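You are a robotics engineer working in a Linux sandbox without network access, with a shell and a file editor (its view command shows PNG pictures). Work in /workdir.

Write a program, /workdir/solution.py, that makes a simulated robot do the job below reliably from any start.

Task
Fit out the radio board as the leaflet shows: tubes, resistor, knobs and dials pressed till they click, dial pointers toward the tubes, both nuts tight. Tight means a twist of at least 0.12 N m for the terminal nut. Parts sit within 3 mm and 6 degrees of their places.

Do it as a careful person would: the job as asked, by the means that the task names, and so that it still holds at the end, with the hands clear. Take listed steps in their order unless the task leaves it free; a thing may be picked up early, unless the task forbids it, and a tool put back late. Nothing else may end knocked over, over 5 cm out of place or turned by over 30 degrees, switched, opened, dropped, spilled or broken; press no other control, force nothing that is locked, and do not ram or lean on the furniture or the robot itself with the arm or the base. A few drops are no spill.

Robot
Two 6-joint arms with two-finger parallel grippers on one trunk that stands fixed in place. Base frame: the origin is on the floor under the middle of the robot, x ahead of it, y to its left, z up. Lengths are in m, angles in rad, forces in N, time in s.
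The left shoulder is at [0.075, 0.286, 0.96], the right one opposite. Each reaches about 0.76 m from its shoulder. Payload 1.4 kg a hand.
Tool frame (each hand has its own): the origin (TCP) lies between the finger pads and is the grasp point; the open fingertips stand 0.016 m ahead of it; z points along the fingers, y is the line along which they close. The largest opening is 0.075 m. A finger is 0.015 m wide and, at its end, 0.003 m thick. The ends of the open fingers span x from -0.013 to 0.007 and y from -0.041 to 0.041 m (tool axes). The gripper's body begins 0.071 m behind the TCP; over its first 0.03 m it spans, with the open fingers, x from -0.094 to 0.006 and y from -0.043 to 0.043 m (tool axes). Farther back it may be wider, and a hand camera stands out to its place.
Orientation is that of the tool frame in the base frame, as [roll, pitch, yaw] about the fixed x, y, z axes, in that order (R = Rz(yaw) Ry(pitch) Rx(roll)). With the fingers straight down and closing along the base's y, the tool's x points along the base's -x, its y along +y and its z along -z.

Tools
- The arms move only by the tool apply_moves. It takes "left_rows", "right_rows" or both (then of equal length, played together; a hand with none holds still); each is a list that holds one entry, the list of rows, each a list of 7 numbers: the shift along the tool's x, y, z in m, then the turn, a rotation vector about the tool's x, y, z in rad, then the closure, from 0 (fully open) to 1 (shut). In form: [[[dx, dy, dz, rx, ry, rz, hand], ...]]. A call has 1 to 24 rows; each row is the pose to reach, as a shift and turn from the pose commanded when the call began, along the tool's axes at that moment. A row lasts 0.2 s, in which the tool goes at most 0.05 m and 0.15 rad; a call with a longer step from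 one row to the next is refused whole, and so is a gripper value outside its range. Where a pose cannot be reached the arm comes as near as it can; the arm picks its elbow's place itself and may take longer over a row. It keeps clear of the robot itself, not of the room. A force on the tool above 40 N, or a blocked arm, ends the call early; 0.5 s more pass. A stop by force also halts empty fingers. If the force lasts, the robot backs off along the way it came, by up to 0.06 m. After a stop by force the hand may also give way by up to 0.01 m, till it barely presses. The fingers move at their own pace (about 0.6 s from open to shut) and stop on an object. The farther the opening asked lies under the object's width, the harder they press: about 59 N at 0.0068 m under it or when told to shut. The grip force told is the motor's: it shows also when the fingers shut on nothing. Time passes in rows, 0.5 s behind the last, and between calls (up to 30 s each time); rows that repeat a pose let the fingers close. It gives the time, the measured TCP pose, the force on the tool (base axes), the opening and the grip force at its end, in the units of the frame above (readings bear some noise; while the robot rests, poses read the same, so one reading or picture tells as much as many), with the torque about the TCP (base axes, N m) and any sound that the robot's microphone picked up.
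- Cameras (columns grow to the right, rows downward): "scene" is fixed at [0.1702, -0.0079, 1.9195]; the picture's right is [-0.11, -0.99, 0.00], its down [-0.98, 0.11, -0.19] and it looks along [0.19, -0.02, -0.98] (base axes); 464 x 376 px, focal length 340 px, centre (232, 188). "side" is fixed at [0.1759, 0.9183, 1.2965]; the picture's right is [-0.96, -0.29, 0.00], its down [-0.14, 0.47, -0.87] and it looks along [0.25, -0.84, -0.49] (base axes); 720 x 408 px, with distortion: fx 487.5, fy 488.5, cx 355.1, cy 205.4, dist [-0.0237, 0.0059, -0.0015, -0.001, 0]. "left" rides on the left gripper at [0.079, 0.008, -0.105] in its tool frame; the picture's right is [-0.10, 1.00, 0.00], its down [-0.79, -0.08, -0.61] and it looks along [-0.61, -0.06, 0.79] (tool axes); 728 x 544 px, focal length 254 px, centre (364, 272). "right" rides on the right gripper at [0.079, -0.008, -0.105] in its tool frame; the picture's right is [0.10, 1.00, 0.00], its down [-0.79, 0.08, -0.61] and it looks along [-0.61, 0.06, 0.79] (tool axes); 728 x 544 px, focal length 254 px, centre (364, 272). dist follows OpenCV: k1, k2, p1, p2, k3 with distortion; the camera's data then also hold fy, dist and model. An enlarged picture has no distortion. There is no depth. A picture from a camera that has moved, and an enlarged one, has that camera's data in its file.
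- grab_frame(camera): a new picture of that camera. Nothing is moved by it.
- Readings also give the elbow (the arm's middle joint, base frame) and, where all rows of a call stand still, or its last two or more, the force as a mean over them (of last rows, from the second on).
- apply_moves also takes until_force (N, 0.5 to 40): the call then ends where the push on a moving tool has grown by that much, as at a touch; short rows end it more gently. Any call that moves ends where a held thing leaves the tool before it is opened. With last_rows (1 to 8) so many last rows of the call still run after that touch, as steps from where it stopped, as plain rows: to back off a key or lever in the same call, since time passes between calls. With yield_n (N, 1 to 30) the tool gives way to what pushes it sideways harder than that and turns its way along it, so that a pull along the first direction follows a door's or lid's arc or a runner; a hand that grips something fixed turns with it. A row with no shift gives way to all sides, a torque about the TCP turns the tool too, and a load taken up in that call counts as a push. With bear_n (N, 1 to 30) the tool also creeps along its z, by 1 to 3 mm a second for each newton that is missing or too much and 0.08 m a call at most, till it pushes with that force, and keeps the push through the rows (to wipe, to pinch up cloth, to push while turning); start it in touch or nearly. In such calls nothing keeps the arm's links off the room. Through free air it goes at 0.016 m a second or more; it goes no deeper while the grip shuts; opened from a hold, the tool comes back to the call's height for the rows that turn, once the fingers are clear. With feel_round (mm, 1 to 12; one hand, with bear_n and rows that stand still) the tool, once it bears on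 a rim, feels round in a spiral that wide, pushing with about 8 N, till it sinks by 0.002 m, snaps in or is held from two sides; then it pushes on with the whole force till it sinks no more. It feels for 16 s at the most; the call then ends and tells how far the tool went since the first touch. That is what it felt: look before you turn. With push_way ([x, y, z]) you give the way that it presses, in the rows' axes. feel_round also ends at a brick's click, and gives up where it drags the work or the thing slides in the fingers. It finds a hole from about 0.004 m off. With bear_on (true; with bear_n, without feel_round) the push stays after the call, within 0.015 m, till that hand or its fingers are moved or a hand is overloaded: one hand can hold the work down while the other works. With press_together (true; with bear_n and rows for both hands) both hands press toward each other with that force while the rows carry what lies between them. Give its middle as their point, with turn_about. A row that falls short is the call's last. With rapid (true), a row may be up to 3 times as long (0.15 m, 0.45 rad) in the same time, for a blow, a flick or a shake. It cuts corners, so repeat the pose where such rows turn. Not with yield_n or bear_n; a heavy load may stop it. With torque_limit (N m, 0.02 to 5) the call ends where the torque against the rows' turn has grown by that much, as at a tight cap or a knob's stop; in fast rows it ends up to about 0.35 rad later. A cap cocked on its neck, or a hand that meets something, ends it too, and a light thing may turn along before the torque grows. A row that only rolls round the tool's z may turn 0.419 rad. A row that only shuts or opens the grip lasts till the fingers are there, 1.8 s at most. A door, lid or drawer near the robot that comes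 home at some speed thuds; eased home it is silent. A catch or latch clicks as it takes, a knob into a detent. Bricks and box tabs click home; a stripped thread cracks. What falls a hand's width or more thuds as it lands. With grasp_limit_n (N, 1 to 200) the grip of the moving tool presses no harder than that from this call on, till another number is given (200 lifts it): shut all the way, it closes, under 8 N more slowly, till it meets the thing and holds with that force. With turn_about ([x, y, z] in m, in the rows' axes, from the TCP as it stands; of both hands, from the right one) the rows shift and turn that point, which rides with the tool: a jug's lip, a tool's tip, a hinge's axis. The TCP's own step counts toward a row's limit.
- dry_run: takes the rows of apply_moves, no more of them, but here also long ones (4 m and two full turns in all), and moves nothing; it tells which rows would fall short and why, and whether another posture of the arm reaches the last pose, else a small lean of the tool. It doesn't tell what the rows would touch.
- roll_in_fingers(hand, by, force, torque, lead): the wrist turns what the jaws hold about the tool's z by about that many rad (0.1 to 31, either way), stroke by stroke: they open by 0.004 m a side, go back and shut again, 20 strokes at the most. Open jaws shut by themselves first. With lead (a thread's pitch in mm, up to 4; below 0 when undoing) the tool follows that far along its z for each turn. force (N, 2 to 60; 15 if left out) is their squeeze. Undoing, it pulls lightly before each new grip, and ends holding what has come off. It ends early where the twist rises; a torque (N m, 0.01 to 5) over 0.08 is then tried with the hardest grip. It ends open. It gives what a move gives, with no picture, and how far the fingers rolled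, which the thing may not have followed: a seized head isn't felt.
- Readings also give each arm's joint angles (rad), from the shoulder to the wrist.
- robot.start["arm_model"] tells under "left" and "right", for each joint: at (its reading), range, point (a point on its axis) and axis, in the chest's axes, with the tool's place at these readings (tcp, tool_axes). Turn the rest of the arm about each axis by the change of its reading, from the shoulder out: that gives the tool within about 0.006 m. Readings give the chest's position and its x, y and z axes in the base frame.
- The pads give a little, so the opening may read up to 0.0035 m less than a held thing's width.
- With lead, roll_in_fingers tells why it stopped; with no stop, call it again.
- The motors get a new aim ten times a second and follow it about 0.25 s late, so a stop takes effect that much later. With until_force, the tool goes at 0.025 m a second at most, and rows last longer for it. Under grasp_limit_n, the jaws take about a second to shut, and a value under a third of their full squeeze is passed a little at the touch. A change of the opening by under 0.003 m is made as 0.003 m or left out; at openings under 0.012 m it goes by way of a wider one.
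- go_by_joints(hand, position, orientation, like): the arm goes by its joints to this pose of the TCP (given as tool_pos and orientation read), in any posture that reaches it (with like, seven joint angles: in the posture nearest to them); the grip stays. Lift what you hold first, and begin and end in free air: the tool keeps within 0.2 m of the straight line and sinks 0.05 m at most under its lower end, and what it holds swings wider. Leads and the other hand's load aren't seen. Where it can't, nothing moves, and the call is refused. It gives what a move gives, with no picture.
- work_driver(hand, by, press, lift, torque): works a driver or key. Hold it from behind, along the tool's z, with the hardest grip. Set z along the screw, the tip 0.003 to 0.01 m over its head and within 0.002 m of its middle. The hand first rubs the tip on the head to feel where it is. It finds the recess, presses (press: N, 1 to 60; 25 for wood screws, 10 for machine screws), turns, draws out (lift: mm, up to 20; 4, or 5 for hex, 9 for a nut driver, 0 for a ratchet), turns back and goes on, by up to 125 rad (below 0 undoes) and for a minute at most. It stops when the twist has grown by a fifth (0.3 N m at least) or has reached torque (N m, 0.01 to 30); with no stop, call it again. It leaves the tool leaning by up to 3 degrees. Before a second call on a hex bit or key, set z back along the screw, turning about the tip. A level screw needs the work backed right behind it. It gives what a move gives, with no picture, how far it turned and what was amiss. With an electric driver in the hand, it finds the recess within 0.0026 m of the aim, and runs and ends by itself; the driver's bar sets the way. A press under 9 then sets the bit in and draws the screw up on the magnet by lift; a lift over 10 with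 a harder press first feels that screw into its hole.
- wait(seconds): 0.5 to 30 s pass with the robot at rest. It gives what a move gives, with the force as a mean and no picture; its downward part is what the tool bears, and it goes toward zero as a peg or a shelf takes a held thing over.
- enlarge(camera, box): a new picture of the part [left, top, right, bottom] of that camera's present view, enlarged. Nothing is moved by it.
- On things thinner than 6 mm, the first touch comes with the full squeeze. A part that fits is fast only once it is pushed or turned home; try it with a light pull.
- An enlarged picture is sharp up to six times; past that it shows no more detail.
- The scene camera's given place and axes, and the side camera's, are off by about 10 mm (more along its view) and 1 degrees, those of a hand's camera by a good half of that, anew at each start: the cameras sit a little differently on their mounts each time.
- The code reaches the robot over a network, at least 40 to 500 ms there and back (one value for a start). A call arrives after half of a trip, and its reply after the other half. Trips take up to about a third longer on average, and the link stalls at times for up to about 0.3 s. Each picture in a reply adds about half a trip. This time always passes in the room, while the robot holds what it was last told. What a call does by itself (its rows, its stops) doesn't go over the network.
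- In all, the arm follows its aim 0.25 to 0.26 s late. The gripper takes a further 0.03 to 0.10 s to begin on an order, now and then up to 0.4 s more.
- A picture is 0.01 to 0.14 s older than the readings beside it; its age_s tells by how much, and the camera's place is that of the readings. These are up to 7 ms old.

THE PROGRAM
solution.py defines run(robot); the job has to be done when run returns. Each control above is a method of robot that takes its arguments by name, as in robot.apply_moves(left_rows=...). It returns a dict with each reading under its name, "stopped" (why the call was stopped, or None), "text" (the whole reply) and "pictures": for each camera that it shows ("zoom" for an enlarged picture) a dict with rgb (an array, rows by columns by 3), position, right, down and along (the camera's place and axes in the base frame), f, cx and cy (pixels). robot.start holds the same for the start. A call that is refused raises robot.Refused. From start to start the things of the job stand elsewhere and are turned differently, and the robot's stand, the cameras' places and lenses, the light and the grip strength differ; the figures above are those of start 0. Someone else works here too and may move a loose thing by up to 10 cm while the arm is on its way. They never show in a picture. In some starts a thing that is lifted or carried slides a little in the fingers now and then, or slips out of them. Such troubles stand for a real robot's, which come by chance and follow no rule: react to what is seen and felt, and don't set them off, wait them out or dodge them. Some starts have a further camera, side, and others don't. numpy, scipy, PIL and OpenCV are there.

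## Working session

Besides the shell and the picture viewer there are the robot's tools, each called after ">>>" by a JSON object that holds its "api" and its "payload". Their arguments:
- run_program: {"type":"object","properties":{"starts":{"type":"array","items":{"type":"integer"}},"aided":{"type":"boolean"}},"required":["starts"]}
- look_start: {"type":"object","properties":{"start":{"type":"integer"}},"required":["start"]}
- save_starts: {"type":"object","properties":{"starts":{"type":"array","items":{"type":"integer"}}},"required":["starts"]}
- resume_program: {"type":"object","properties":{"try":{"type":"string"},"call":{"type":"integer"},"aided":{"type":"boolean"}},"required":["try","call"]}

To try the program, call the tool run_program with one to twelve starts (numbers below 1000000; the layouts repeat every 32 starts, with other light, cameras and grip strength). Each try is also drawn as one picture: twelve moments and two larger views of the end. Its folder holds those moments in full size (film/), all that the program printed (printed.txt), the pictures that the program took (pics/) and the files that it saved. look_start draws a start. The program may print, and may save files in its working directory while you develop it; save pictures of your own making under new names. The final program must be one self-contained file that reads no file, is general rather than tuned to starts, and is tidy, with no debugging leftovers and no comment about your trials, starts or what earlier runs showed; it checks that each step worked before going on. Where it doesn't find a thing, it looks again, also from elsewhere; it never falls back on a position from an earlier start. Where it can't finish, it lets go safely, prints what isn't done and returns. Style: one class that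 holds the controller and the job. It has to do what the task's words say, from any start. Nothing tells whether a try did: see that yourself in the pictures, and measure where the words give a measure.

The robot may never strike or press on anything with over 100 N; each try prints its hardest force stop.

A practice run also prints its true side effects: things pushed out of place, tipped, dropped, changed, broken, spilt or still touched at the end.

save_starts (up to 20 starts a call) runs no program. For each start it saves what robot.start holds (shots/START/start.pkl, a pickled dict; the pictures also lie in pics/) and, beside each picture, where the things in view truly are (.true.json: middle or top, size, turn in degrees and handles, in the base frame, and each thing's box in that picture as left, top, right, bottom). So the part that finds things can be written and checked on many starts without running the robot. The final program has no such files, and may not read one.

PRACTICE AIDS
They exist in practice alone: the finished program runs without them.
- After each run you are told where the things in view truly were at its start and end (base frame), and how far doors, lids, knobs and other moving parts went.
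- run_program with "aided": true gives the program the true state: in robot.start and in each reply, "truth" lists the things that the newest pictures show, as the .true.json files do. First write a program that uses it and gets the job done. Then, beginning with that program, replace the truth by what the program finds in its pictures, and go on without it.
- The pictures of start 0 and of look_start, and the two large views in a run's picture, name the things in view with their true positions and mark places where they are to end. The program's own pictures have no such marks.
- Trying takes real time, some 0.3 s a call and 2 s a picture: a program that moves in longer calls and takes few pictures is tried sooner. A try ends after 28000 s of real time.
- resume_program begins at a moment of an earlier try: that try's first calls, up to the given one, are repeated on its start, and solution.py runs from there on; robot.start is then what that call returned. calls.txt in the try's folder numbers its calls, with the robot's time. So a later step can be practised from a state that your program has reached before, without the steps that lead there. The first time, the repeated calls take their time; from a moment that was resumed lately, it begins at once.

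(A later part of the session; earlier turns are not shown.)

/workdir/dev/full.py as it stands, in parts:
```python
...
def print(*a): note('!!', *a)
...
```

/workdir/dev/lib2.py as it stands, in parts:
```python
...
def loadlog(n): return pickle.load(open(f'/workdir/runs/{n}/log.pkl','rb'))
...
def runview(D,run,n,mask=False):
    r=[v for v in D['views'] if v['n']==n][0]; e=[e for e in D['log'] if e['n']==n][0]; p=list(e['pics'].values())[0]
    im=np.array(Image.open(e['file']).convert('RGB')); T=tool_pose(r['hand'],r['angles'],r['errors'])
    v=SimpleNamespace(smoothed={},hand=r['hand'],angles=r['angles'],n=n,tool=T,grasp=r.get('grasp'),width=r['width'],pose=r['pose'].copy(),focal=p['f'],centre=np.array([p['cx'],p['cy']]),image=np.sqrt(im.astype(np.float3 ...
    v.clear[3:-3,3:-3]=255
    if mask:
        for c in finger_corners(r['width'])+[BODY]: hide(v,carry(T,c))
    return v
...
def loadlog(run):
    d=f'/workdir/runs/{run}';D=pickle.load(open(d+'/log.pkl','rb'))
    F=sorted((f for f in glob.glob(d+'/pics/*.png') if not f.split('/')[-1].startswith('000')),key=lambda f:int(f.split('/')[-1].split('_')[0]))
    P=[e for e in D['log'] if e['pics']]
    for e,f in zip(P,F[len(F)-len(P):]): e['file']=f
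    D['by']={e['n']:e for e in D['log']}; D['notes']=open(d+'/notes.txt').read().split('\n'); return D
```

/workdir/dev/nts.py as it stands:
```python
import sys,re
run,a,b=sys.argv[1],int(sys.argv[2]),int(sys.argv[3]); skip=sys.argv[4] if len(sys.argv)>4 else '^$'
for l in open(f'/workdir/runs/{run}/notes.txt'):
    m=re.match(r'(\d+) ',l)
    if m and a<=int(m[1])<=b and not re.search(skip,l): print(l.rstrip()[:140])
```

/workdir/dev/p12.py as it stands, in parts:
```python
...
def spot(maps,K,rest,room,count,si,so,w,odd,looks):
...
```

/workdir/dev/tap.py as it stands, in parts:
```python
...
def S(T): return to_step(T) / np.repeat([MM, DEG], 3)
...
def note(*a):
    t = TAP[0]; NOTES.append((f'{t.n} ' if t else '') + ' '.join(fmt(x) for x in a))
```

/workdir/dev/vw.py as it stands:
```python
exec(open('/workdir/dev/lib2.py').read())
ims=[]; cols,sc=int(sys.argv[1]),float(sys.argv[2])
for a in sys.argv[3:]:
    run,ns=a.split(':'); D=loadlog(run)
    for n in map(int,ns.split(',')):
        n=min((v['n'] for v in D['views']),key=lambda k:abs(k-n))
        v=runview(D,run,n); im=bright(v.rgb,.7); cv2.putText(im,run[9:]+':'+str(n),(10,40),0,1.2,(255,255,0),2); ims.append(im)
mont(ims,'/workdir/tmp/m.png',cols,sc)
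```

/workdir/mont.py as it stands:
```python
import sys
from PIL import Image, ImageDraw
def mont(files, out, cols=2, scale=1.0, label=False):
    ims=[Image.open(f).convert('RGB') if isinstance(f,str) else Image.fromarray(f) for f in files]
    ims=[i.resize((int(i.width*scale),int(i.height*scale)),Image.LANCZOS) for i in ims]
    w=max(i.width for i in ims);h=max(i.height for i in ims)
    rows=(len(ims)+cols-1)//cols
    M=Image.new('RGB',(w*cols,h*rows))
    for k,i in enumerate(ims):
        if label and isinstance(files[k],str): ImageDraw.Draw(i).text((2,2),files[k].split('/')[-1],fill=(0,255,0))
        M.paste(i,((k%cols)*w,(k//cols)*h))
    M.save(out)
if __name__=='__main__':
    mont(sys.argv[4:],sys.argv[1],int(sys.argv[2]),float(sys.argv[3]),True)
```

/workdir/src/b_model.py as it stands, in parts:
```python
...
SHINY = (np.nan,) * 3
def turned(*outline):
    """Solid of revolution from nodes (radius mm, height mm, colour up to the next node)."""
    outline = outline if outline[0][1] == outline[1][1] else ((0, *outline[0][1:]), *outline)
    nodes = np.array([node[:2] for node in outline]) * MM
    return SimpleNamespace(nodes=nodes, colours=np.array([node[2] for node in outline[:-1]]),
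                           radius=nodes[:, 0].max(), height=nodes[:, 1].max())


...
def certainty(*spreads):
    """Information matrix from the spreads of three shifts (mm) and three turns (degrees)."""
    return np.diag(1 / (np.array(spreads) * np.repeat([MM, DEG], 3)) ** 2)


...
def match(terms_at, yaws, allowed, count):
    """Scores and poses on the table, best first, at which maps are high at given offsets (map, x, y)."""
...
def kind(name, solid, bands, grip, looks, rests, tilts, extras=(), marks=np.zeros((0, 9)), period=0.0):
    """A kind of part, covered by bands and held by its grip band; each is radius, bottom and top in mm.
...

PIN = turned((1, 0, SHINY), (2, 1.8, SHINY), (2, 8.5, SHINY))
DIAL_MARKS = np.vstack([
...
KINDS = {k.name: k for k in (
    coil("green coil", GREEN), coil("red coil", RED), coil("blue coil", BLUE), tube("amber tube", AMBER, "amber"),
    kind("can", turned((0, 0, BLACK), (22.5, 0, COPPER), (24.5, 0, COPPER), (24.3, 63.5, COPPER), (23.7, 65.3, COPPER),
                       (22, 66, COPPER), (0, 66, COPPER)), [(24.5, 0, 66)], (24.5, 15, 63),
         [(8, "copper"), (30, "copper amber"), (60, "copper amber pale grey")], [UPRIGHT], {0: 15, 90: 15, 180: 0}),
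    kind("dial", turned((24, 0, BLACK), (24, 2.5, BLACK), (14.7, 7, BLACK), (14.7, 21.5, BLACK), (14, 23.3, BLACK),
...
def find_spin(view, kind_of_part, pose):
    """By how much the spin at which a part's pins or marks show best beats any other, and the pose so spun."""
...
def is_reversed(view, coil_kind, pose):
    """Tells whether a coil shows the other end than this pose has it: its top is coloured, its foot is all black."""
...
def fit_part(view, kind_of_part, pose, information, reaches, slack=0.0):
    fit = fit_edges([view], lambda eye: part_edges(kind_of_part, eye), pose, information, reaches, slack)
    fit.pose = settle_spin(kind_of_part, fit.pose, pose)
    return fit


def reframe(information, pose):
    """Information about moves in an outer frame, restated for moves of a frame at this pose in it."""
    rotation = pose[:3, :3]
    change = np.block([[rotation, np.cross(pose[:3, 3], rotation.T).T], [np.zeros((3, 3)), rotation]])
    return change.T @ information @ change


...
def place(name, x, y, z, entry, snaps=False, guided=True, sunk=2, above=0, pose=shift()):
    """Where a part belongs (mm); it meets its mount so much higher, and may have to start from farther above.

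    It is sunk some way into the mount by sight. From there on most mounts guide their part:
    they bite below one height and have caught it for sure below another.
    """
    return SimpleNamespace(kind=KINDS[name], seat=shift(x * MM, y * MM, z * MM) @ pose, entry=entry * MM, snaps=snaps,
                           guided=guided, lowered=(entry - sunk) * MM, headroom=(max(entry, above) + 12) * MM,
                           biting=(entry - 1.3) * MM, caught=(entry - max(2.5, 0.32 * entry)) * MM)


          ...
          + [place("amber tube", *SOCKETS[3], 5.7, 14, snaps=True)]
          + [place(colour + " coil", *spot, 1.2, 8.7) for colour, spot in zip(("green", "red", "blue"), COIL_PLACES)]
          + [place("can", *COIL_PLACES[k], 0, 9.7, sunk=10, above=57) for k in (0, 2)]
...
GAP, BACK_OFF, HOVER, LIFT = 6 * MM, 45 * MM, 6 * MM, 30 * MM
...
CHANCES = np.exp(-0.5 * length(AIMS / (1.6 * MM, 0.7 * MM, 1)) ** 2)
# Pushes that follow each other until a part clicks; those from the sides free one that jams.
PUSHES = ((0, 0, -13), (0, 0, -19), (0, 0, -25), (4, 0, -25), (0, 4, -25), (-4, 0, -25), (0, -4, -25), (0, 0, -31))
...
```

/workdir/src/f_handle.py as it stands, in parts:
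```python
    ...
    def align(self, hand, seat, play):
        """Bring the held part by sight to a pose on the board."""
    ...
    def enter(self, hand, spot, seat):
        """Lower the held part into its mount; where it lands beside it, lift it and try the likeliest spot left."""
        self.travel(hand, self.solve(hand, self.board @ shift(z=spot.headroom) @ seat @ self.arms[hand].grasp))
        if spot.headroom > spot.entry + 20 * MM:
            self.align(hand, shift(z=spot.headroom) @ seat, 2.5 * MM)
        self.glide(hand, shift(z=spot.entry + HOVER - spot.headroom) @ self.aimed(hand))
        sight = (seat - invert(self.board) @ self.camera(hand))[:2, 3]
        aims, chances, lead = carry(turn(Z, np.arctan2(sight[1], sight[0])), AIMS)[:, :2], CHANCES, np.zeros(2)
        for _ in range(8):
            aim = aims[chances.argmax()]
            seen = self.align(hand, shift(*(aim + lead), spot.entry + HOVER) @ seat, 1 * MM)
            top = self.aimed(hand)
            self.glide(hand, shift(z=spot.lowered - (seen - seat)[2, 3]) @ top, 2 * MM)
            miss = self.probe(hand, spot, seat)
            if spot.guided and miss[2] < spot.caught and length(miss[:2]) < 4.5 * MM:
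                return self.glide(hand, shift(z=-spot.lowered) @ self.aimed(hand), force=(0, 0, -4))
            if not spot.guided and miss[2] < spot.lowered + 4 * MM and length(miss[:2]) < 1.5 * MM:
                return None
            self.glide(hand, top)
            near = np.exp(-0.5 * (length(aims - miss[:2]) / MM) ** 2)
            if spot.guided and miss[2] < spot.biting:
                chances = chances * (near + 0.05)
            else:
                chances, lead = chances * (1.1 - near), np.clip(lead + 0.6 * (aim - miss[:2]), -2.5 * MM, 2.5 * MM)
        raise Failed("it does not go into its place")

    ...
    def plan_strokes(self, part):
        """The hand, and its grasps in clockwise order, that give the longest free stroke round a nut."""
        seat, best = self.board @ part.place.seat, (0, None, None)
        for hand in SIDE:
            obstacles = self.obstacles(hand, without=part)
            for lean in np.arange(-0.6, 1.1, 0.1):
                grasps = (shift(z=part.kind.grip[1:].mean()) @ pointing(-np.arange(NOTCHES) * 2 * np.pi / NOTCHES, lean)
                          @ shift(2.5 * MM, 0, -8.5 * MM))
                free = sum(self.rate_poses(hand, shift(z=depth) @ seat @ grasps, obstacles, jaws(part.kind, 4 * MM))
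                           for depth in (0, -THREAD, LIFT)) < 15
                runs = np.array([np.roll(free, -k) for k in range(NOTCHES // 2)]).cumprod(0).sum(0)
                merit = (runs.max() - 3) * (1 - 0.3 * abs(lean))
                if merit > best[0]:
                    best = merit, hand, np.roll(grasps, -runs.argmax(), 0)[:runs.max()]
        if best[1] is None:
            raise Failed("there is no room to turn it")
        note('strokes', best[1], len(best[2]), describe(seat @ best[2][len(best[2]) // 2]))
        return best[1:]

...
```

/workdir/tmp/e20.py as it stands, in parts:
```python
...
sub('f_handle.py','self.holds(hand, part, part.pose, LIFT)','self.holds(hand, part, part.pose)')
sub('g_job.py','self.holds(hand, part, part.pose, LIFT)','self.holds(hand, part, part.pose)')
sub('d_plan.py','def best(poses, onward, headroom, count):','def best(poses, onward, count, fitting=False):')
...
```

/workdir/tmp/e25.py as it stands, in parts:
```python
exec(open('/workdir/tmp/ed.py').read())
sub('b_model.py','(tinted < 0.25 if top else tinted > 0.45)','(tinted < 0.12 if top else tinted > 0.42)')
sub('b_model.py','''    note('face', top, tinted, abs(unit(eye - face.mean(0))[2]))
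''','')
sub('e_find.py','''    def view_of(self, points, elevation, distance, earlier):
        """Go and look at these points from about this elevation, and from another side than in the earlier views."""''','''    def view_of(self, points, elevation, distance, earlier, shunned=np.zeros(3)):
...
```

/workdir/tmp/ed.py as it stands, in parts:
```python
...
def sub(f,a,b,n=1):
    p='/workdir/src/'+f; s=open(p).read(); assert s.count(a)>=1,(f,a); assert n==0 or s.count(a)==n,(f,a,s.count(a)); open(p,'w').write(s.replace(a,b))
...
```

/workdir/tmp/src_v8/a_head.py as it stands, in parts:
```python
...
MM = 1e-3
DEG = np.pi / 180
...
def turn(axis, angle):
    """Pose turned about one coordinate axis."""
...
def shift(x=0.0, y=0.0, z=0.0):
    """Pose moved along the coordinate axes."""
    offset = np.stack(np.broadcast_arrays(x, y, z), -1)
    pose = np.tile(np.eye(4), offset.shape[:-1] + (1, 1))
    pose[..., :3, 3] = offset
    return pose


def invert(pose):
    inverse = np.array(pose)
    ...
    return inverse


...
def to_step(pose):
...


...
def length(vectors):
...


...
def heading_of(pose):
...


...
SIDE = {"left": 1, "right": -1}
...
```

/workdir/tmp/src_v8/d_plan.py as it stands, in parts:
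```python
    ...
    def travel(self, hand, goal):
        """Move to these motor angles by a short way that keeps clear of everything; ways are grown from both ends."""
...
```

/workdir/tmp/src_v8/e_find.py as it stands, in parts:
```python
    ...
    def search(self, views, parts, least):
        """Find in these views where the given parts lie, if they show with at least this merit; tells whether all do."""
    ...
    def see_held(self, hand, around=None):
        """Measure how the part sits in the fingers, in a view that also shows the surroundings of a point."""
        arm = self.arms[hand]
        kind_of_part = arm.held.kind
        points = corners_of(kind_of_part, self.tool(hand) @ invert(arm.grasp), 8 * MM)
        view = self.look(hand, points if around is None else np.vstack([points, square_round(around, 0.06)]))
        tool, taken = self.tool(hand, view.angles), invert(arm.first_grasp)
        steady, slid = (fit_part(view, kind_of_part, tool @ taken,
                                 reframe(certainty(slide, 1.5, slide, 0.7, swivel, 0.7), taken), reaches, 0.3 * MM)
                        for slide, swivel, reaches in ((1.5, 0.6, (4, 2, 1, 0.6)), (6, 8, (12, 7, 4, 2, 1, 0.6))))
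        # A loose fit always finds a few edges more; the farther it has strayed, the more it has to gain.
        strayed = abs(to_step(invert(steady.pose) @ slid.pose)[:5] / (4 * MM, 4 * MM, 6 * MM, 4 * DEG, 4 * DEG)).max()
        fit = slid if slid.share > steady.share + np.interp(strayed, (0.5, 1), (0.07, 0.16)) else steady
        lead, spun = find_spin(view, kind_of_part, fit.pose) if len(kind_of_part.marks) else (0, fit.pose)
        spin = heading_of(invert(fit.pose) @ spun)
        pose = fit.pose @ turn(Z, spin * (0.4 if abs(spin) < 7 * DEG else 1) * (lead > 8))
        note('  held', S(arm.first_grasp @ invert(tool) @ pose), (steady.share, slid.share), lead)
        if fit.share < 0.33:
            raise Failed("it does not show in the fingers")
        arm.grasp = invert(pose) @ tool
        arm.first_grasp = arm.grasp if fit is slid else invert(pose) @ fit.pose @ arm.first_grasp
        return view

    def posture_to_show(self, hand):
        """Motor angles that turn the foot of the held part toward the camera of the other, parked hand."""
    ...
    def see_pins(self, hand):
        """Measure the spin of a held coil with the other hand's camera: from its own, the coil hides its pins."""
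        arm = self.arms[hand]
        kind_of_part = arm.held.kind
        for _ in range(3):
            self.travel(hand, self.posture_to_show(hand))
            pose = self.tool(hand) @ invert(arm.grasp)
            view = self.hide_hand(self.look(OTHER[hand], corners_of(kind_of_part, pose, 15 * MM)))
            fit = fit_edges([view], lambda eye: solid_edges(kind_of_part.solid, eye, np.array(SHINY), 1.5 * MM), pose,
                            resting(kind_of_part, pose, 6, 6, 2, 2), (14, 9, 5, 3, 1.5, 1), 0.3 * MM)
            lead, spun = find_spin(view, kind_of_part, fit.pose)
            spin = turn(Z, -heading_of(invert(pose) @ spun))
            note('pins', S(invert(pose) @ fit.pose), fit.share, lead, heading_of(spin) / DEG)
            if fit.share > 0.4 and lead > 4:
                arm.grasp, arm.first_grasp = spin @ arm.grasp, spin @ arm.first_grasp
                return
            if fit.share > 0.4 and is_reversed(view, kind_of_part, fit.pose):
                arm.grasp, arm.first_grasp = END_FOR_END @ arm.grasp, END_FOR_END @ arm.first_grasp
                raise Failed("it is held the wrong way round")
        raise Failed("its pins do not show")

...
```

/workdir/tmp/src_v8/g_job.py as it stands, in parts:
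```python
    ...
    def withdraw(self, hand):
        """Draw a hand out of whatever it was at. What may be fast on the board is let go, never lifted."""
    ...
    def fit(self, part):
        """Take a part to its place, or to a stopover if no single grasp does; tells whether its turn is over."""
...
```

```bash
cd /workdir && cp -r src tmp/src_v9 && cat > tmp/e1.py <<'E'
exec(open('/workdir/tmp/ed.py').read())
sub('b_model.py','PIN = turned((1, 0, SHINY), (2, 1.8, SHINY), (2, 8.5, SHINY))','PIN = turned((1.35, 0, SHINY), (2, 1.1, SHINY), (2, 8.5, SHINY))')
sub('e_find.py','''        steady, slid = (fit_part(view, kind_of_part, tool @ taken,
                                 reframe(certainty(slide, 1.5, slide, 0.7, swivel, 0.7), taken), reaches, 0.3 * MM)
                        for slide, swivel, reaches in ((1.5, 0.6, (4, 2, 1, 0.6)), (6, 8, (12, 7, 4, 2, 1, 0.6))))
''','''
        def fit_near(along, slide, swivel, reaches):
            return fit_part(view, kind_of_part, tool @ taken @ shift(z=along),
                            reframe(certainty(slide, 1.5, slide, 0.7, swivel, 0.7), taken), reaches, 0.3 * MM)

        steady = fit_near(0, 1.5, 0.6, (4, 2, 1, 0.6))
        starts = (0,) if steady.share > 0.65 else (0, -12 * MM, 12 * MM)
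        slid = max((fit_near(along, 6, 8, (12, 7, 4, 2, 1, 0.6)) for along in starts), key=lambda fit: fit.share)
''')
sub('e_find.py','''        pose = fit.pose @ turn(Z, spin * (0.4 if abs(spin) < 7 * DEG else 1) * (lead > 8))
        note('  held', S(arm.first_grasp @ invert(tool) @ pose), (steady.share, slid.share), lead)
''','''        spin = turn(Z, -spin * (0.4 if abs(spin) < 7 * DEG else 1) * (lead > 8))
        note('  held', S(arm.first_grasp @ invert(tool) @ fit.pose @ invert(spin)), (steady.share, slid.share), lead, kind_of_part.name)
''')
sub('e_find.py','''        arm.grasp = invert(pose) @ tool
        arm.first_grasp = arm.grasp if fit is slid else invert(pose) @ fit.pose @ arm.first_grasp
''','''        arm.grasp = spin @ invert(fit.pose) @ tool
        arm.first_grasp = arm.grasp if fit is slid else spin @ arm.first_grasp
''')
sub('e_find.py','''        kind_of_part = arm.held.kind
        for _ in range(3):
            self.travel(hand, self.posture_to_show(hand))''','''        kind_of_part, reversals = arm.held.kind, 0
        for _ in range(4):
            self.travel(hand, self.posture_to_show(hand))''')
sub('e_find.py','''            lead, spun = find_spin(view, kind_of_part, fit.pose)
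            spin = turn(Z, -heading_of(invert(pose) @ spun))''','''            lead, spun = max((find_spin(view, kind_of_part, fit.pose @ shift(z=along * MM)) for along in (0, -0.75, -1.5)),
                             key=first_of)
            spin = turn(Z, -heading_of(invert(pose) @ spun))''')
sub('e_find.py','''            if fit.share > 0.4 and is_reversed(view, kind_of_part, fit.pose):
                arm.grasp''','''            reversals += fit.share > 0.4 and is_reversed(view, kind_of_part, fit.pose)
            if reversals > 2:
                arm.grasp''')
E
python tmp/e1.py; cat tmp/u12.py; ls tmp/*.py | tr '\n' ' '; grep -n "held" runs/034_start138/notes.txt | sed -n 40,75p
```

```text
import glob,re,collections
H=collections.defaultdict(list); seqs=collections.defaultdict(list)
for d in sorted(glob.glob('/workdir/runs/034_*')):
    L=open(d+'/notes.txt').read().split('\n'); name=''; cur=None
    for l in L:
        if ' == ' in l: name=[w for w in ('coil','tube','can','resistor','nut','knob','dial') if w in l]; name=name[0] if name else ''
        if ' insert ' in l: cur=[d[-7:].replace('art','')+':'+l.split()[0],' '.join(l.split()[3:8:2])]; seqs[name].append(cur)
        m=re.search(r'probe \[(\S+) (\S+) (\S+)\]',l)
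        if m: H[name].append(float(m[3])); cur.append(m[3])
for k,v in H.items():
    c=collections.Counter(round(x) for x in v); print(k,len(seqs[k]),len(v),' '.join(f'{z}:{c[z]}' for z in sorted(c)))
for k in seqs:
    for s in seqs[k]:
        if len(s)>5: print(k,s[0],'|',s[1],'|',*s[2:])
tmp/a1.py tmp/a2.py tmp/a3.py tmp/a4.py tmp/a5.py tmp/a6.py tmp/a7.py tmp/all.py tmp/all_0.py tmp/all_1.py tmp/all_2.py tmp/all_3.py tmp/all_4.py tmp/all_5.py tmp/all_6.py tmp/b1.py tmp/b2.py tmp/b3.py tmp/b_search_v2.py tmp/e1.py tmp/e2.py tmp/e20.py tmp/e21.py tmp/e22.py tmp/e23.py tmp/e24.py tmp/e25.py tmp/e3.py tmp/ed.py tmp/plot.py tmp/q.py tmp/t1.py tmp/t2.py tmp/t3.py tmp/t4.py tmp/t5.py tmp/t6.py tmp/t7.py tmp/t8.py tmp/t9.py tmp/tm.py tmp/u1.py tmp/u10.py tmp/u11.py tmp/u12.py tmp/u13.py tmp/u2.py tmp/u3.py tmp/u4.py tmp/u5.py tmp/u6.py tmp/u7.py tmp/u8.py tmp/u9.py tmp/v1.py tmp/v2.py tmp/v3.py tmp/v4.py tmp/v5.py tmp/v6.py tmp/v7.py tmp/v8.py tmp/v9.py tmp/w1.py 269:403   held [0.8 -1.4 0.2 -0.1 -0.1 0.0] (0.52 0.59) 0
272:405   held [0.9 -1.4 0.2 -0.0 -0.3 0.0] (0.53 0.60) 0
275:407   held [0.8 -1.5 0.2 -0.1 -0.1 -0.0] (0.53 0.60) 0
278:410   held [-0.5 0.0 0.6 0.2 -0.2 0.0] (0.51 0.65) 0
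281:413   held [0.8 -1.6 0.7 -0.1 -0.1 -0.0] (0.51 0.63) 0
284:415   held [0.1 -0.1 -1.3 0.3 -0.4 0.0] (0.52 0.59) 0
287:417   held [0.2 -0.4 -1.0 0.1 -0.3 -0.0] (0.50 0.61) 0
290:419   held [0.2 -0.3 -1.0 0.2 -0.3 0.0] (0.50 0.58) 0
293:421   held [0.1 -0.0 -0.9 0.4 -0.5 0.0] (0.50 0.61) 0
296:423   held [0.0 -0.1 -1.1 0.1 -0.4 -0.0] (0.50 0.59) 0
299:426   held [-1.2 0.9 1.3 0.1 -0.2 0.0] (0.54 0.53) 0
302:429   held [0.6 -0.6 -0.7 0.4 -0.6 0.1] (0.50 0.56) 0
305:432   held [-0.3 0.2 2.1 0.1 -0.2 0.1] (0.54 0.58) 0
308:435   held [0.3 -0.5 -0.9 0.2 -0.2 0.0] (0.51 0.56) 0
311:438   held [-0.1 0.1 2.3 0.2 -0.1 0.0] (0.52 0.58) 0
314:441   held [0.7 -1.0 -2.3 0.2 -0.4 0.0] (0.53 0.58) 0
317:443   held [0.3 -0.2 -0.7 0.2 -0.5 0.0] (0.52 0.52) 0
320:445   held [0.2 -0.1 -0.5 0.3 -0.4 -0.0] (0.51 0.58) 0
323:447   held [-0.2 0.5 -0.8 0.2 -0.4 -0.0] (0.50 0.59) 0
326:449   held [0.0 0.3 -1.0 0.2 -0.4 0.0] (0.49 0.61) 0
329:451   held [-4.6 7.6 -11.6 8.2 4.8 0.0] (0.50 0.90) 0
332:454   held [-0.1 0.2 -0.0 0.1 0.1 0.0] (0.91 0.91) 0
350:479   held [-0.2 -1.3 0.2 -0.2 0.3 -0.0] (0.85 0.85) 0
352:482 !! blue coil: it is held the wrong way round
```

```bash
cd /workdir && cat > tmp/x1.py <<'E'
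import sys,re,collections
exec(open('/workdir/dev/lib2.py').read())
stat=collections.defaultdict(list)
for run in sys.argv[1:]:
    D=loadlog(run); name=None
    for l in D['notes']:
        if ' == ' in l:
            m=re.search(r'\((.*)\)',l); name=m[1]
        m=re.match(r'(\d+)   held \[(.*)\] \((\S+) (\S+)\)',l)
        if m and name:
            n=int(m[1]); s0=float(m[3]); stat[name].append(s0)
            if s0>0.65 or n>int(dict(zip(['034_start139','034_start146','034_start147'],[700,700,700])).get(run,9999)): continue
            v=runview(D,run,n); K=KINDS[name]; taken=invert(v.grasp); tool=v.tool
            def fit_near(along, slide, swivel, reaches):
                return fit_part(v, K, tool @ taken @ shift(z=along), reframe(certainty(slide, 1.5, slide, 0.7, swivel, 0.7), taken), reaches, 0.3 * MM)
            steady=fit_near(0,1.5,.6,(4,2,1,.6)); fits=[fit_near(a,6,8,(12,7,4,2,1,.6)) for a in (0,-.012,.012)]
            def choose(slid):
                strayed = abs(to_step(invert(steady.pose) @ slid.pose)[:5] / (4 * MM, 4 * MM, 6 * MM, 4 * DEG, 4 * DEG)).max()
                return slid if slid.share > steady.share + np.interp(strayed, (0.5, 1), (0.07, 0.16)) else steady
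            old,new=choose(fits[0]),choose(max(fits,key=lambda f:f.share))
            d=S(invert(old.pose)@new.pose)
            if abs(d[:5]).max()>2: print(run[-3:],n,name,'steady %.2f'%steady.share,[round(f.share,2) for f in fits],'old %.2f new %.2f'%(old.share,new.share),d.round(1),flush=True)
for k,v in stat.items(): print(k,len(v),np.percentile(v,[2,10,50,90]).round(2),(np.array(v)<=.65).mean().round(2))
E
(OMP_NUM_THREADS=1 python tmp/x1.py 034_start{128,131,134,137,138,139} > tmp/o1 2>&1 &  OMP_NUM_THREADS=1 python tmp/x1.py 034_start{140,142,144,146,147} > tmp/o2 2>&1; wait); cat tmp/o1 tmp/o2
```

```text
134 170 silvered tube steady 0.16 [np.float64(0.27), np.float64(0.37), np.float64(0.22)] old 0.16 new 0.37 [-15.1  -1.2 -17.4  -0.4   5.3   0. ]
138 388 red coil steady 0.51 [np.float64(0.48), np.float64(0.92), np.float64(0.61)] old 0.51 new 0.92 [  0.1   0.9 -16.   -1.   -0.   -0. ]
138 397 red coil steady 0.48 [np.float64(0.59), np.float64(0.85), np.float64(0.58)] old 0.48 new 0.85 [  0.6  -0.1 -15.2  -0.7  -0.8   0. ]
138 399 red coil steady 0.50 [np.float64(0.59), np.float64(0.84), np.float64(0.63)] old 0.50 new 0.84 [  0.4  -1.1 -15.1  -1.4  -1.   -0. ]
138 401 red coil steady 0.52 [np.float64(0.58), np.float64(0.84), np.float64(0.55)] old 0.52 new 0.84 [  0.    0.6 -13.9  -0.9  -1.   -0. ]
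138 403 red coil steady 0.52 [np.float64(0.59), np.float64(0.84), np.float64(0.58)] old 0.52 new 0.84 [ -0.6   1.  -14.4  -1.2  -0.8  -0. ]
138 405 red coil steady 0.54 [np.float64(0.65), np.float64(0.84), np.float64(0.55)] old 0.54 new 0.84 [ -0.1   0.5 -14.   -1.2  -0.9   0. ]
138 407 red coil steady 0.54 [np.float64(0.65), np.float64(0.84), np.float64(0.52)] old 0.54 new 0.84 [ -0.    0.3 -13.9  -1.4  -1.    0. ]
138 410 red coil steady 0.49 [np.float64(0.72), np.float64(0.8), np.float64(0.59)] old 0.72 new 0.80 [-0.2  0.2 -1.3 -2.9 -2.1 -0.1]
138 413 red coil steady 0.52 [np.float64(0.63), np.float64(0.82), np.float64(0.57)] old 0.52 new 0.82 [  0.6  -2.  -13.6  -3.7  -1.6  -0. ]
138 415 red coil steady 0.52 [np.float64(0.59), np.float64(0.9), np.float64(0.56)] old 0.52 new 0.90 [ -3.7   5.1 -11.7   4.6   3.6  -0. ]
138 419 red coil steady 0.50 [np.float64(0.58), np.float64(0.89), np.float64(0.54)] old 0.50 new 0.89 [ -3.7   4.9 -11.4   5.    4.   -0. ]
138 423 red coil steady 0.52 [np.float64(0.59), np.float64(0.89), np.float64(0.56)] old 0.52 new 0.89 [ -4.    5.2 -11.3   5.5   4.5  -0.1]
138 426 red coil steady 0.53 [np.float64(0.58), np.float64(0.87), np.float64(0.59)] old 0.53 new 0.87 [-1.5  1.6 -9.9  0.4  0.9 -0. ]
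138 429 red coil steady 0.53 [np.float64(0.54), np.float64(0.87), np.float64(0.59)] old 0.53 new 0.87 [ -1.9   1.9 -14.4   2.5   2.7  -0.1]
138 435 red coil steady 0.53 [np.float64(0.54), np.float64(0.89), np.float64(0.61)] old 0.53 new 0.89 [ -2.3   2.9 -15.1   2.7   2.4  -0. ]
138 441 red coil steady 0.53 [np.float64(0.54), np.float64(0.87), np.float64(0.6)] old 0.53 new 0.87 [ -1.5   2.3 -14.9   2.2   1.4   0. ]
silvered tube 142 [0.62 0.69 0.78 0.85] 0.04
amber tube 35 [0.7  0.74 0.82 0.85] 0.0
green coil 188 [0.61 0.71 0.81 0.86] 0.03
red coil 55 [0.49 0.5  0.71 0.9 ] 0.45
blue coil 28 [0.72 0.77 0.83 0.86] 0.0
can 60 [0.76 0.79 0.85 0.92] 0.0
resistor 58 [0.65 0.7  0.74 0.79] 0.03
nut 59 [0.69 0.74 0.86 0.91] 0.0
knob 37 [0.72 0.75 0.81 0.92] 0.0
dial 30 [0.76 0.82 0.87 0.92] 0.0
144 383 red coil steady 0.45 [np.float64(0.5), np.float64(0.45), np.float64(0.62)] old 0.45 new 0.62 [ 3.  -0.1 20.3  0.2 -5.9 -0. ]
silvered tube 131 [0.66 0.71 0.8  0.84] 0.02
amber tube 32 [0.74 0.76 0.84 0.87] 0.0
green coil 63 [0.71 0.75 0.77 0.88] 0.0
red coil 51 [0.45 0.74 0.86 0.88] 0.06
blue coil 89 [0.7  0.77 0.84 0.89] 0.01
can 45 [0.77 0.79 0.83 0.9 ] 0.0
resistor 29 [0.67 0.71 0.78 0.8 ] 0.0
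nut 34 [0.81 0.84 0.88 0.93] 0.0
knob 26 [0.74 0.82 0.87 0.94] 0.0
dial 34 [0.69 0.82 0.85 0.89] 0.03
```

```bash
cd /workdir && python dev/nts.py 034_start134 160 190 'zzz' | cut -c1-170 | head -30; python dev/nts.py 034_start144 372 410 'zzz' | cut -c1-170 | head -40; python dev/vw.py 2 0.7 034_start134:170 034_start144:383
```

```text
160   see 0.78 0.00 [-2.4 -0.1 1.6] [0.0 0.1 0.0]
162   see 0.78 0.00 [2.2 0.8 -0.4] [-1.4 0.0 0.7]
164   see 0.83 0.00 [-2.5 -1.2 -1.6] [-0.0 0.4 0.5]
166   see 0.83 0.00 [-2.1 -0.9 -0.7] [-1.4 -0.2 -0.4]
168 gripped 36.70
170   held [-0.2 -0.0 -0.0 0.0 -0.0 0.0] (0.16 0.27) 0
170 !! silvered tube: it does not show in the fingers
170 destination 1.14
171 !! silvered tube: stopped in row 1 (left hand): the held thing left the tool; the commanded pose is now the measured one
174 watch ()
174 arrivals ([670.0 322.5 740.0] [607.5 290.0 740.0] [425.0 250.0 740.0])
181 identify [670.0 322.5 740.0] 0.71 ([649.6 312.0 759.9] 86.22)
183 examine left (0.75 0.44) 1.00 [-0.3 -3.1 -0.4] 1.00
183 plan l:(1994 0.82) r:(0 99.00) direct (7.45 left)
183 detour (2.44 left) 0.01
183 grasp left lean 40 to 15 cam 40 tilt -2
186   see 0.70 45.00 [-2.3 0.9 -0.9] [0.0 0.0 0.0]
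188   see 0.74 15.00 [-1.7 1.2 0.9] [0.0 -0.5 0.0]
190   see 0.76 0.00 [-1.4 0.9 1.3] [0.0 -0.7 0.0]
372   held [0.0 0.2 0.1 0.1 -0.4 0.2] (0.74 0.78) 0
372   board [-0.5 1.0 0.7 0.1 0.1 0.2] 0.69 152.81
372  align [0.4 0.7 1.4] [0.1 0.1 -0.3]
375   held [-0.1 0.1 0.2 -0.1 -0.2 0.0] (0.65 0.68) 0
375   board [-0.8 0.2 -0.1 0.1 0.2 0.1] 0.61 98.15
375  probe [1.5 2.1 8.6] (0.70 0.00 5.10) 4
378   held [0.2 0.2 0.2 0.1 -0.4 0.2] (0.75 0.78) 0
378   board [-0.3 0.9 0.5 0.1 0.1 0.2] 0.70 157.64
378  align [1.4 1.9 1.9] [-0.1 -0.1 -0.6]
380   held [-0.0 0.2 0.1 0.1 -0.4 0.2] (0.74 0.79) 0
380   board [-0.2 1.1 0.4 0.1 0.1 0.2] 0.67 127.89
380  align [0.3 0.0 -0.6] [0.1 -0.1 0.3]
383   held [-0.0 0.0 0.1 -0.2 -0.4 -0.0] (0.44 0.51) 0
383   board [0.8 0.9 -1.2 0.0 0.1 0.0] 0.59 66.51
383  probe [-1.2 -0.9 5.1] (-3.60 1.40 1.50) 4
388   board [-0.3 1.3 1.1 0.1 0.1 0.2] 0.67 129.71
388 seated [0.2 -0.4 0.3 -0.1 -0.7 -0.0] 0.72
388 cpu 69.07
390 watch ()
390 == 7 (blue coil) t 634.90
392 examine right (0.37) 1.00 [-8.1 20.2 0.3] 1.00
394 examine right (0.37) 1.00 [-1.9 44.5 0.1] 1.00
396 watch ()
396 arrivals ([415.0 -272.5 740.0] [332.5 -232.5 740.0] [455.0 -307.5 740.0])
402 identify [415.0 -272.5 740.0] 0.77 ([423.5 -284.1 756.7] 90.20)
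405 examine right (0.73 0.64) 8.04 [0.5 -0.0 0.2] 1.00
405 plan l:(233 4.77) r:(1831 0.16) direct (inf left)
405 detour (13.30 right) 2.34
405 grasp right lean 15 to -135 cam -3 tilt -14
408   see 0.88 45.00 [1.9 -1.9 1.2] [0.0 0.0 0.0]
410   see 0.91 15.00 [-2.0 -0.4 -0.7] [0.0 -0.8 0.0]
```

View /workdir/tmp/m.png

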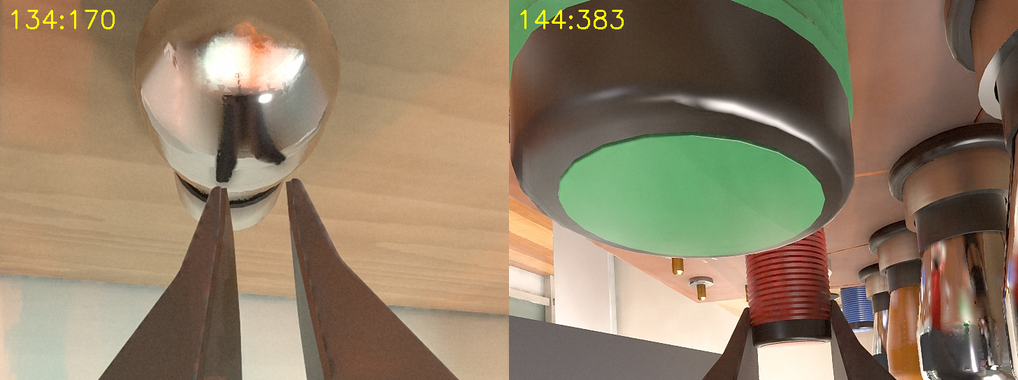

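```bash
cd /workdir && cat > tmp/e2.py <<'E'
exec(open('/workdir/tmp/ed.py').read())
sub('e_find.py','''        def fit_near(along, slide, swivel, reaches):
            return fit_part(view, kind_of_part, tool @ taken @ shift(z=along),
                            reframe(certainty(slide, 1.5, slide, 0.7, swivel, 0.7), taken), reaches, 0.3 * MM)

        steady = fit_near(0, 1.5, 0.6, (4, 2, 1, 0.6))
        starts = (0,) if steady.share > 0.65 else (0, -12 * MM, 12 * MM)
        slid = max((fit_near(along, 6, 8, (12, 7, 4, 2, 1, 0.6)) for along in starts), key=lambda fit: fit.share)
''','''        def fit_near(along, slide=6.0, swivel=8.0, reaches=(12, 7, 4, 2, 1, 0.6)):
            return fit_part(view, kind_of_part, tool @ taken @ shift(z=along),
                            reframe(certainty(slide, 1.5, slide, 0.7, swivel, 0.7), taken), reaches, 0.3 * MM)

        steady, slid = fit_near(0, 1.5, 0.6, (4, 2, 1, 0.6)), fit_near(0)
        for far in map(fit_near, (-12 * MM, 12 * MM) if steady.share < 0.65 else ()):
            slid = far if far.share > max(slid.share, 0.72) else slid
''')
# enter
sub('b_model.py','''                           biting=(entry - 1.3) * MM,''','''                           biting=(entry - (0.9 if KINDS[name].extras else 1.3)) * MM,''')
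sub('b_model.py','*spot, 1.2, 8.7)','*spot, 1.2, 8.9)')
E
python tmp/e2.py; python tmp/u12.py | cut -c1-200; cat tmp/w1.py; python tmp/w1.py | tail -40
```

```text
tube 56 60 1:2 2:15 3:1 4:8 5:10 6:8 7:4 8:3 9:4 10:1 11:2 13:1 14:1
coil 38 98 0:7 1:7 2:6 3:4 4:2 5:3 6:1 7:3 8:24 9:35 10:2 15:3 21:1
can 16 16 -3:2 -2:3 -1:11
resistor 11 18 3:2 4:8 5:3 7:3 8:2
nut 14 20 0:8 1:5 2:1 4:3 5:1 6:2
knob 14 15 1:2 2:2 3:2 4:3 5:2 6:3 8:1
dial 13 15 0:3 1:3 2:2 3:2 5:2 6:1 10:2
coil t128:310 | 44 74 44 | 7.8 7.8 7.7 9.1 7.5 9.0 8.9 7.9
coil t131:570 | 29 19 29 | 8.7 8.8 8.7 8.7 8.6 8.6 9.9
coil t137:340 | 47 19 47 | 7.6 7.6 8.7 8.9 8.8 8.8 8.8 9.0
coil t137:481 | 30 41 30 | 7.6 8.9 9.0 9.1 8.0 9.2 7.9 7.9
coil t138:392 | 38 26 38 | 21.2 14.6 15.4 15.3 2.7
coil t140:436 | 50 60 50 | 7.5 7.6 8.6 8.6 8.6 7.2 7.3 7.5 9.8
coil t142:583 | 43 44 43 | 9.0 8.9 7.6 7.7 9.0 7.7 7.7 7.8
coil t146:347 | 38 80 38 | 7.6 7.5 8.9 8.9 7.6 8.8 8.9
coil t147:456 | 62 15 62 | 7.8 8.9 8.9 7.7 8.9 8.7 9.0
resistor t139:1084 | 18 7 2 | 4.9 7.3 7.8 7.1 7.1 4.5 7.8
nut t131:1070 | 28 65 28 | 4.1 4.2 4.2 0.1
import glob,re
for d in sorted(glob.glob('/workdir/runs/03[134]_*')):
    L=open(d+'/notes.txt').read().split('\n'); on=False; s=''
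    for l in L:
        if ' == ' in l: on='resistor' in l
        if not on: continue
        if ' insert ' in l: s+=' |'+' '.join(l.split()[3:10:2])+':'
        m=re.search(r'probe (\[.*?\])',l)
        if m: s+=m[1]
        if ' press ' in l: s+='*' if 'snap' in l else '.'
        m=re.search(r'pull (\S+) (\S+)',l)
        if m: s+=f'pull {m[1]} {m[2]}'
    if s: print(d[-3:],s[:230])
t64  |28 7 3 -28:[-0.6 0.1 3.2]*
t70  |27 -55 20 17:[-0.2 1.2 3.7]........pull -0.16 False |23 -28 10 21:[-0.2 0.8 4.6]*
t71  |7 164 -2 -6:[0.1 -0.0 4.2]...*
t72  |39 -14 -7 -38:[0.3 0.6 3.3]........pull -3.19 False |31 -9 -4 -30:[-0.2 -0.6 2.9]*
t77  |3 -81 3 0:[-1.0 1.4 5.7][-0.0 -0.9 2.8]*
t82  |27 37 15 -22:[0.3 -1.0 3.0]*
100  |33 -2 -6 -32:[-0.5 0.1 3.8]*
101  |4 88 4 -1:[0.3 0.5 5.6]........pull 5.72 False |4 47 2 -3:[0.2 -0.0 4.1]*
103  |30 -7 -3 -30:[-0.3 0.2 3.7]..*
104  |14 126 -11 -8:[-0.3 -0.4 4.1]*
107  |16 45 11 -12:[4.3 0.6 1.9][1.9 5.4 3.7] |19 73 18 -6:[-0.2 0.4 4.6]*
109  |5 94 -5 -0:[0.1 1.6 3.4][-0.5 -1.7 2.7][0.1 -1.2 1.9]*
111  |28 -59 23 15:[0.5 0.3 2.8]*
112  |19 -17 -5 -19:[0.4 -0.1 2.3]*
113  |27 16 6 -26:[-0.0 0.3 3.1]*
t97  |28 10 5 -27:[-0.2 -1.3 2.6]*
t98  |7 100 -6 -1:[-0.6 -0.0 3.7]*
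t99  |14 -154 6 -13:[-0.2 0.9 4.4]*
128  |3 -113 3 -1:[0.5 0.6 3.2]*
131  |16 -141 10 -13:[-0.5 -0.0 3.6]........pull 3.22 False |33 -14 -6 -32:[-0.3 -0.2 3.8]*
134  |16 150 -7 -14:[-0.2 0.3 3.7]*
137  |2 169 -0 -2:[-1.4 0.0 4.7]*
139  |18 7 2 -18:[0.1 -1.7 4.9][-0.2 1.2 7.3][1.9 -1.1 7.8][-1.6 0.9 7.1][-0.3 0.6 7.1][0.7 -1.4 4.5][0.0 1.4 7.8]
140  |32 -7 -3 -32:[-0.2 -0.1 4.4]*
142  |8 135 -6 -5:[-1.0 0.3 4.9]........pull 4.73 False |33 -3 -2 -32:[-0.5 -0.6 4.0]........pull -0.89 False |8 125 -6 -4:[-0.4 -0.4 4.1]*
144  |19 15 5 -18:[-1.1 -1.2 4.3][0.5 0.1 3.3]*
```

```bash
cd /workdir && awk '/def probe|def enter/,/def press\(/' tmp/src_v8/f_handle.py; grep -n "DITHER\|SEARCH\|NUDGE" -r tmp/src_v8/*.py | head; for s in 128:310 137:340 140:436; do python dev/nts.py 034_start${s%:*} $((${s#*:}-4)) $((${s#*:}+60)) 'held|board|align' | cut -c1-140 | head -14; done
```

```text
    def enter(self, hand, spot, seat):
        """Lower the held part into its mount; where it lands beside it, lift it and correct the aim."""
        self.travel(hand, self.solve(hand, self.board @ shift(z=spot.headroom) @ seat @ self.arms[hand].grasp))
        if spot.headroom > spot.entry + 20 * MM:
            self.align(hand, shift(z=spot.headroom) @ seat, 2.5 * MM)
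        self.glide(hand, shift(z=spot.entry + HOVER - spot.headroom) @ self.aimed(hand))
        offset = np.zeros(2)
        for attempt, spin in enumerate(np.array([0, 0, 4, -4, 0, 8, -8]) * DEG * bool(spot.kind.extras)):
            seen = self.align(hand, shift(*offset, spot.entry + HOVER) @ seat @ turn(Z, spin), 1 * MM)
            top = self.aimed(hand)
            self.glide(hand, shift(z=spot.lowered - (seen - seat)[2, 3]) @ top, 2 * MM)
            if spot.guided:
                self.bear(hand, (0, 0, -4), 4)
            miss = (self.measure(hand, seat) - seat)[:3, 3]
            note(' probe', miss * 1e3, self.reply[hand + '_wrist_force'], self.sounds[-2:])
            if spot.guided and spot.entry - miss[2] > max(2.5 * MM, 0.32 * spot.entry) and length(miss[:2]) < 4 * MM:
                return self.glide(hand, shift(z=-spot.lowered) @ self.aimed(hand), force=(0, 0, -4))
            if not spot.guided and miss[2] < spot.lowered + 4 * MM and length(miss[:2]) < 1.5 * MM:
                return None
            self.glide(hand, top)
            offset = np.clip(offset - 0.6 * miss[:2] + self.random.normal(size=2) * 0.25 * MM * attempt, -3 * MM, 3 * MM)
        raise Failed("it does not go into its place")

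    def press(self, hand):
306 gripped 28.50
310 pins [-0.4 0.4 1.3 -0.5 0.0 0.0] 0.83 18.73 47.51
310 destination 0.26
310 insert lean 44 to 74 cam 44 tilt 0
319  probe [0.2 0.1 7.8] (-6.10 -5.30 4.30) 4
333  probe [-0.9 0.2 7.8] (4.00 2.60 5.30) 4
343  probe [0.2 0.2 7.7] (3.40 2.00 5.90) 4
351  probe [1.7 0.3 9.1] (-1.00 0.00 5.60) 4
359  probe [-1.1 0.1 7.5] (0.40 0.70 6.20) 4
367  probe [1.9 -1.5 9.0] (2.20 0.20 5.80) 4
340 pins [0.9 0.1 4.4 -0.7 -1.6 -0.0] 0.86 26.74 -38.16
340 destination 0.01
340 insert lean 47 to 19 cam 47 tilt 0
350  probe [-0.4 0.2 7.6] (1.00 -0.40 4.10) 4
358  probe [0.5 0.2 7.6] (3.30 2.40 2.40) 4
366  probe [-0.4 -2.1 8.7] (-4.00 -3.70 4.80) 4
376  probe [-0.6 1.9 8.9] (-0.70 -0.30 6.50) 4
384  probe [1.0 -0.9 8.8] (-0.10 0.60 4.40) 4
390  probe [-0.3 -1.2 8.8] (-0.20 0.00 4.70) 4
436 pins [-1.8 -1.1 4.4 0.2 -0.1 0.0] 0.80 21.80 -8.92
436 destination 0.15
436 insert lean 50 to 60 cam 50 tilt 0
446  probe [-1.2 0.3 7.5] (-5.20 -3.60 5.30) 4
454  probe [-0.0 0.5 7.6] (-0.90 -0.40 1.00) 4
466  probe [2.2 0.5 8.6] (2.50 1.90 4.10) 4
476  probe [0.7 -1.6 8.6] (2.20 0.70 7.10) 4
484  probe [0.9 0.1 8.6] (0.00 -1.00 5.90) 4
496  probe [-1.9 0.5 7.2] (2.40 1.40 6.80) 4
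```

```bash
cd /workdir && cat > tmp/e3.py <<'E'
exec(open('/workdir/tmp/ed.py').read())
sub('f_handle.py','''        for _ in range(8):
            aim = aims[chances.argmax()]
            seen = self.align(hand, shift(*(aim + lead), spot.entry + HOVER) @ seat, 1 * MM)''','''        spins = list(SPINS * bool(spot.kind.extras))
        for _ in SPINS:
            aim = aims[chances.argmax()]
            seen = self.align(hand, shift(*(aim + lead), spot.entry + HOVER) @ seat @ turn(Z, spins[0]), 1 * MM)''')
sub('f_handle.py','''            if not spot.guided and miss[2] < spot.lowered + 4 * MM and length(miss[:2]) < 1.5 * MM:''','''            if not spot.guided and miss[2] < spot.lowered + 5.5 * MM and length(miss[:2] * (0.8, 1)) < 1.7 * MM:''')
sub('f_handle.py','''                chances = chances * (near + 0.05)
''','''                chances, spins = chances * (near + 0.05), spins[1:]
''')
sub('b_model.py','''# Pushes that follow''','''# Spins that are tried in turn where a coil's pins only bite.
SPINS = np.array([0, 5, -5, 9, -9, 2, 13, -13]) * DEG
# Pushes that follow''')
sub('g_job.py','''        for hand in SIDE:
            self.withdraw(hand)
        if self.board_lost:''','''        for hand in SIDE:
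            self.withdraw(hand)
        if self.board_lost:''')
E
python tmp/e3.py; cat runs/034_start141/notes.txt; cat runs/034_start141/printed.txt | tail; python dev/vw.py 2 0.7 034_start141:6,8,10,12
```

```text
6 sight left None
8 sight left None
10 sight left None
12 sight left None
12 !! Cannot go on: the board is not to be seen
12 BUG Traceback (most recent call last):
  File "solution.py", line 2369, in run
    try: b.build()
         ~~~~~~~^^
  File "solution.py", line 2275, in build
    self.finish()
    ~~~~~~~~~~~^^
  File "solution.py", line 2283, in finish
    return self.recover()
           ~~~~~~~~~~~~^^
  File "solution.py", line 2115, in recover
    self.withdraw(hand)
    ~~~~~~~~~~~~~^^^^^^
  File "solution.py", line 2102, in withdraw
    if self.clearances(hand, arm.target, self.obstacles(hand)).min() < 8 * MM:
                                         ~~~~~~~~~~~~~~^^^^^^
  File "solution.py", line 1238, in obstacles
    return self.things(without) + [block(shift(*centre), 0, 0, -0.065, 0.065, 0.09)
           ~~~~~~~~~~~^^^^^^^^^
  File "solution.py", line 1231, in things
    blocks = TRUNK + self.walls + self.racks + self.reserved + [place_block(self.board, item) for item in BOARD_BLOCKS]
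                                                                            ^^^^^^^^^^
  File "solution.py", line 1026, in board
    x, y, yaw = self.board_history[-1]
                ~~~~~~~~~~~~~~~~~~^^^^
IndexError: list index out of range

not done [0, 1, 2, 3, 4, 5, 6, 7, 8, 9, 10, 11, 12, 13, 14, 15, 16] troubles 0 bugs 1
```

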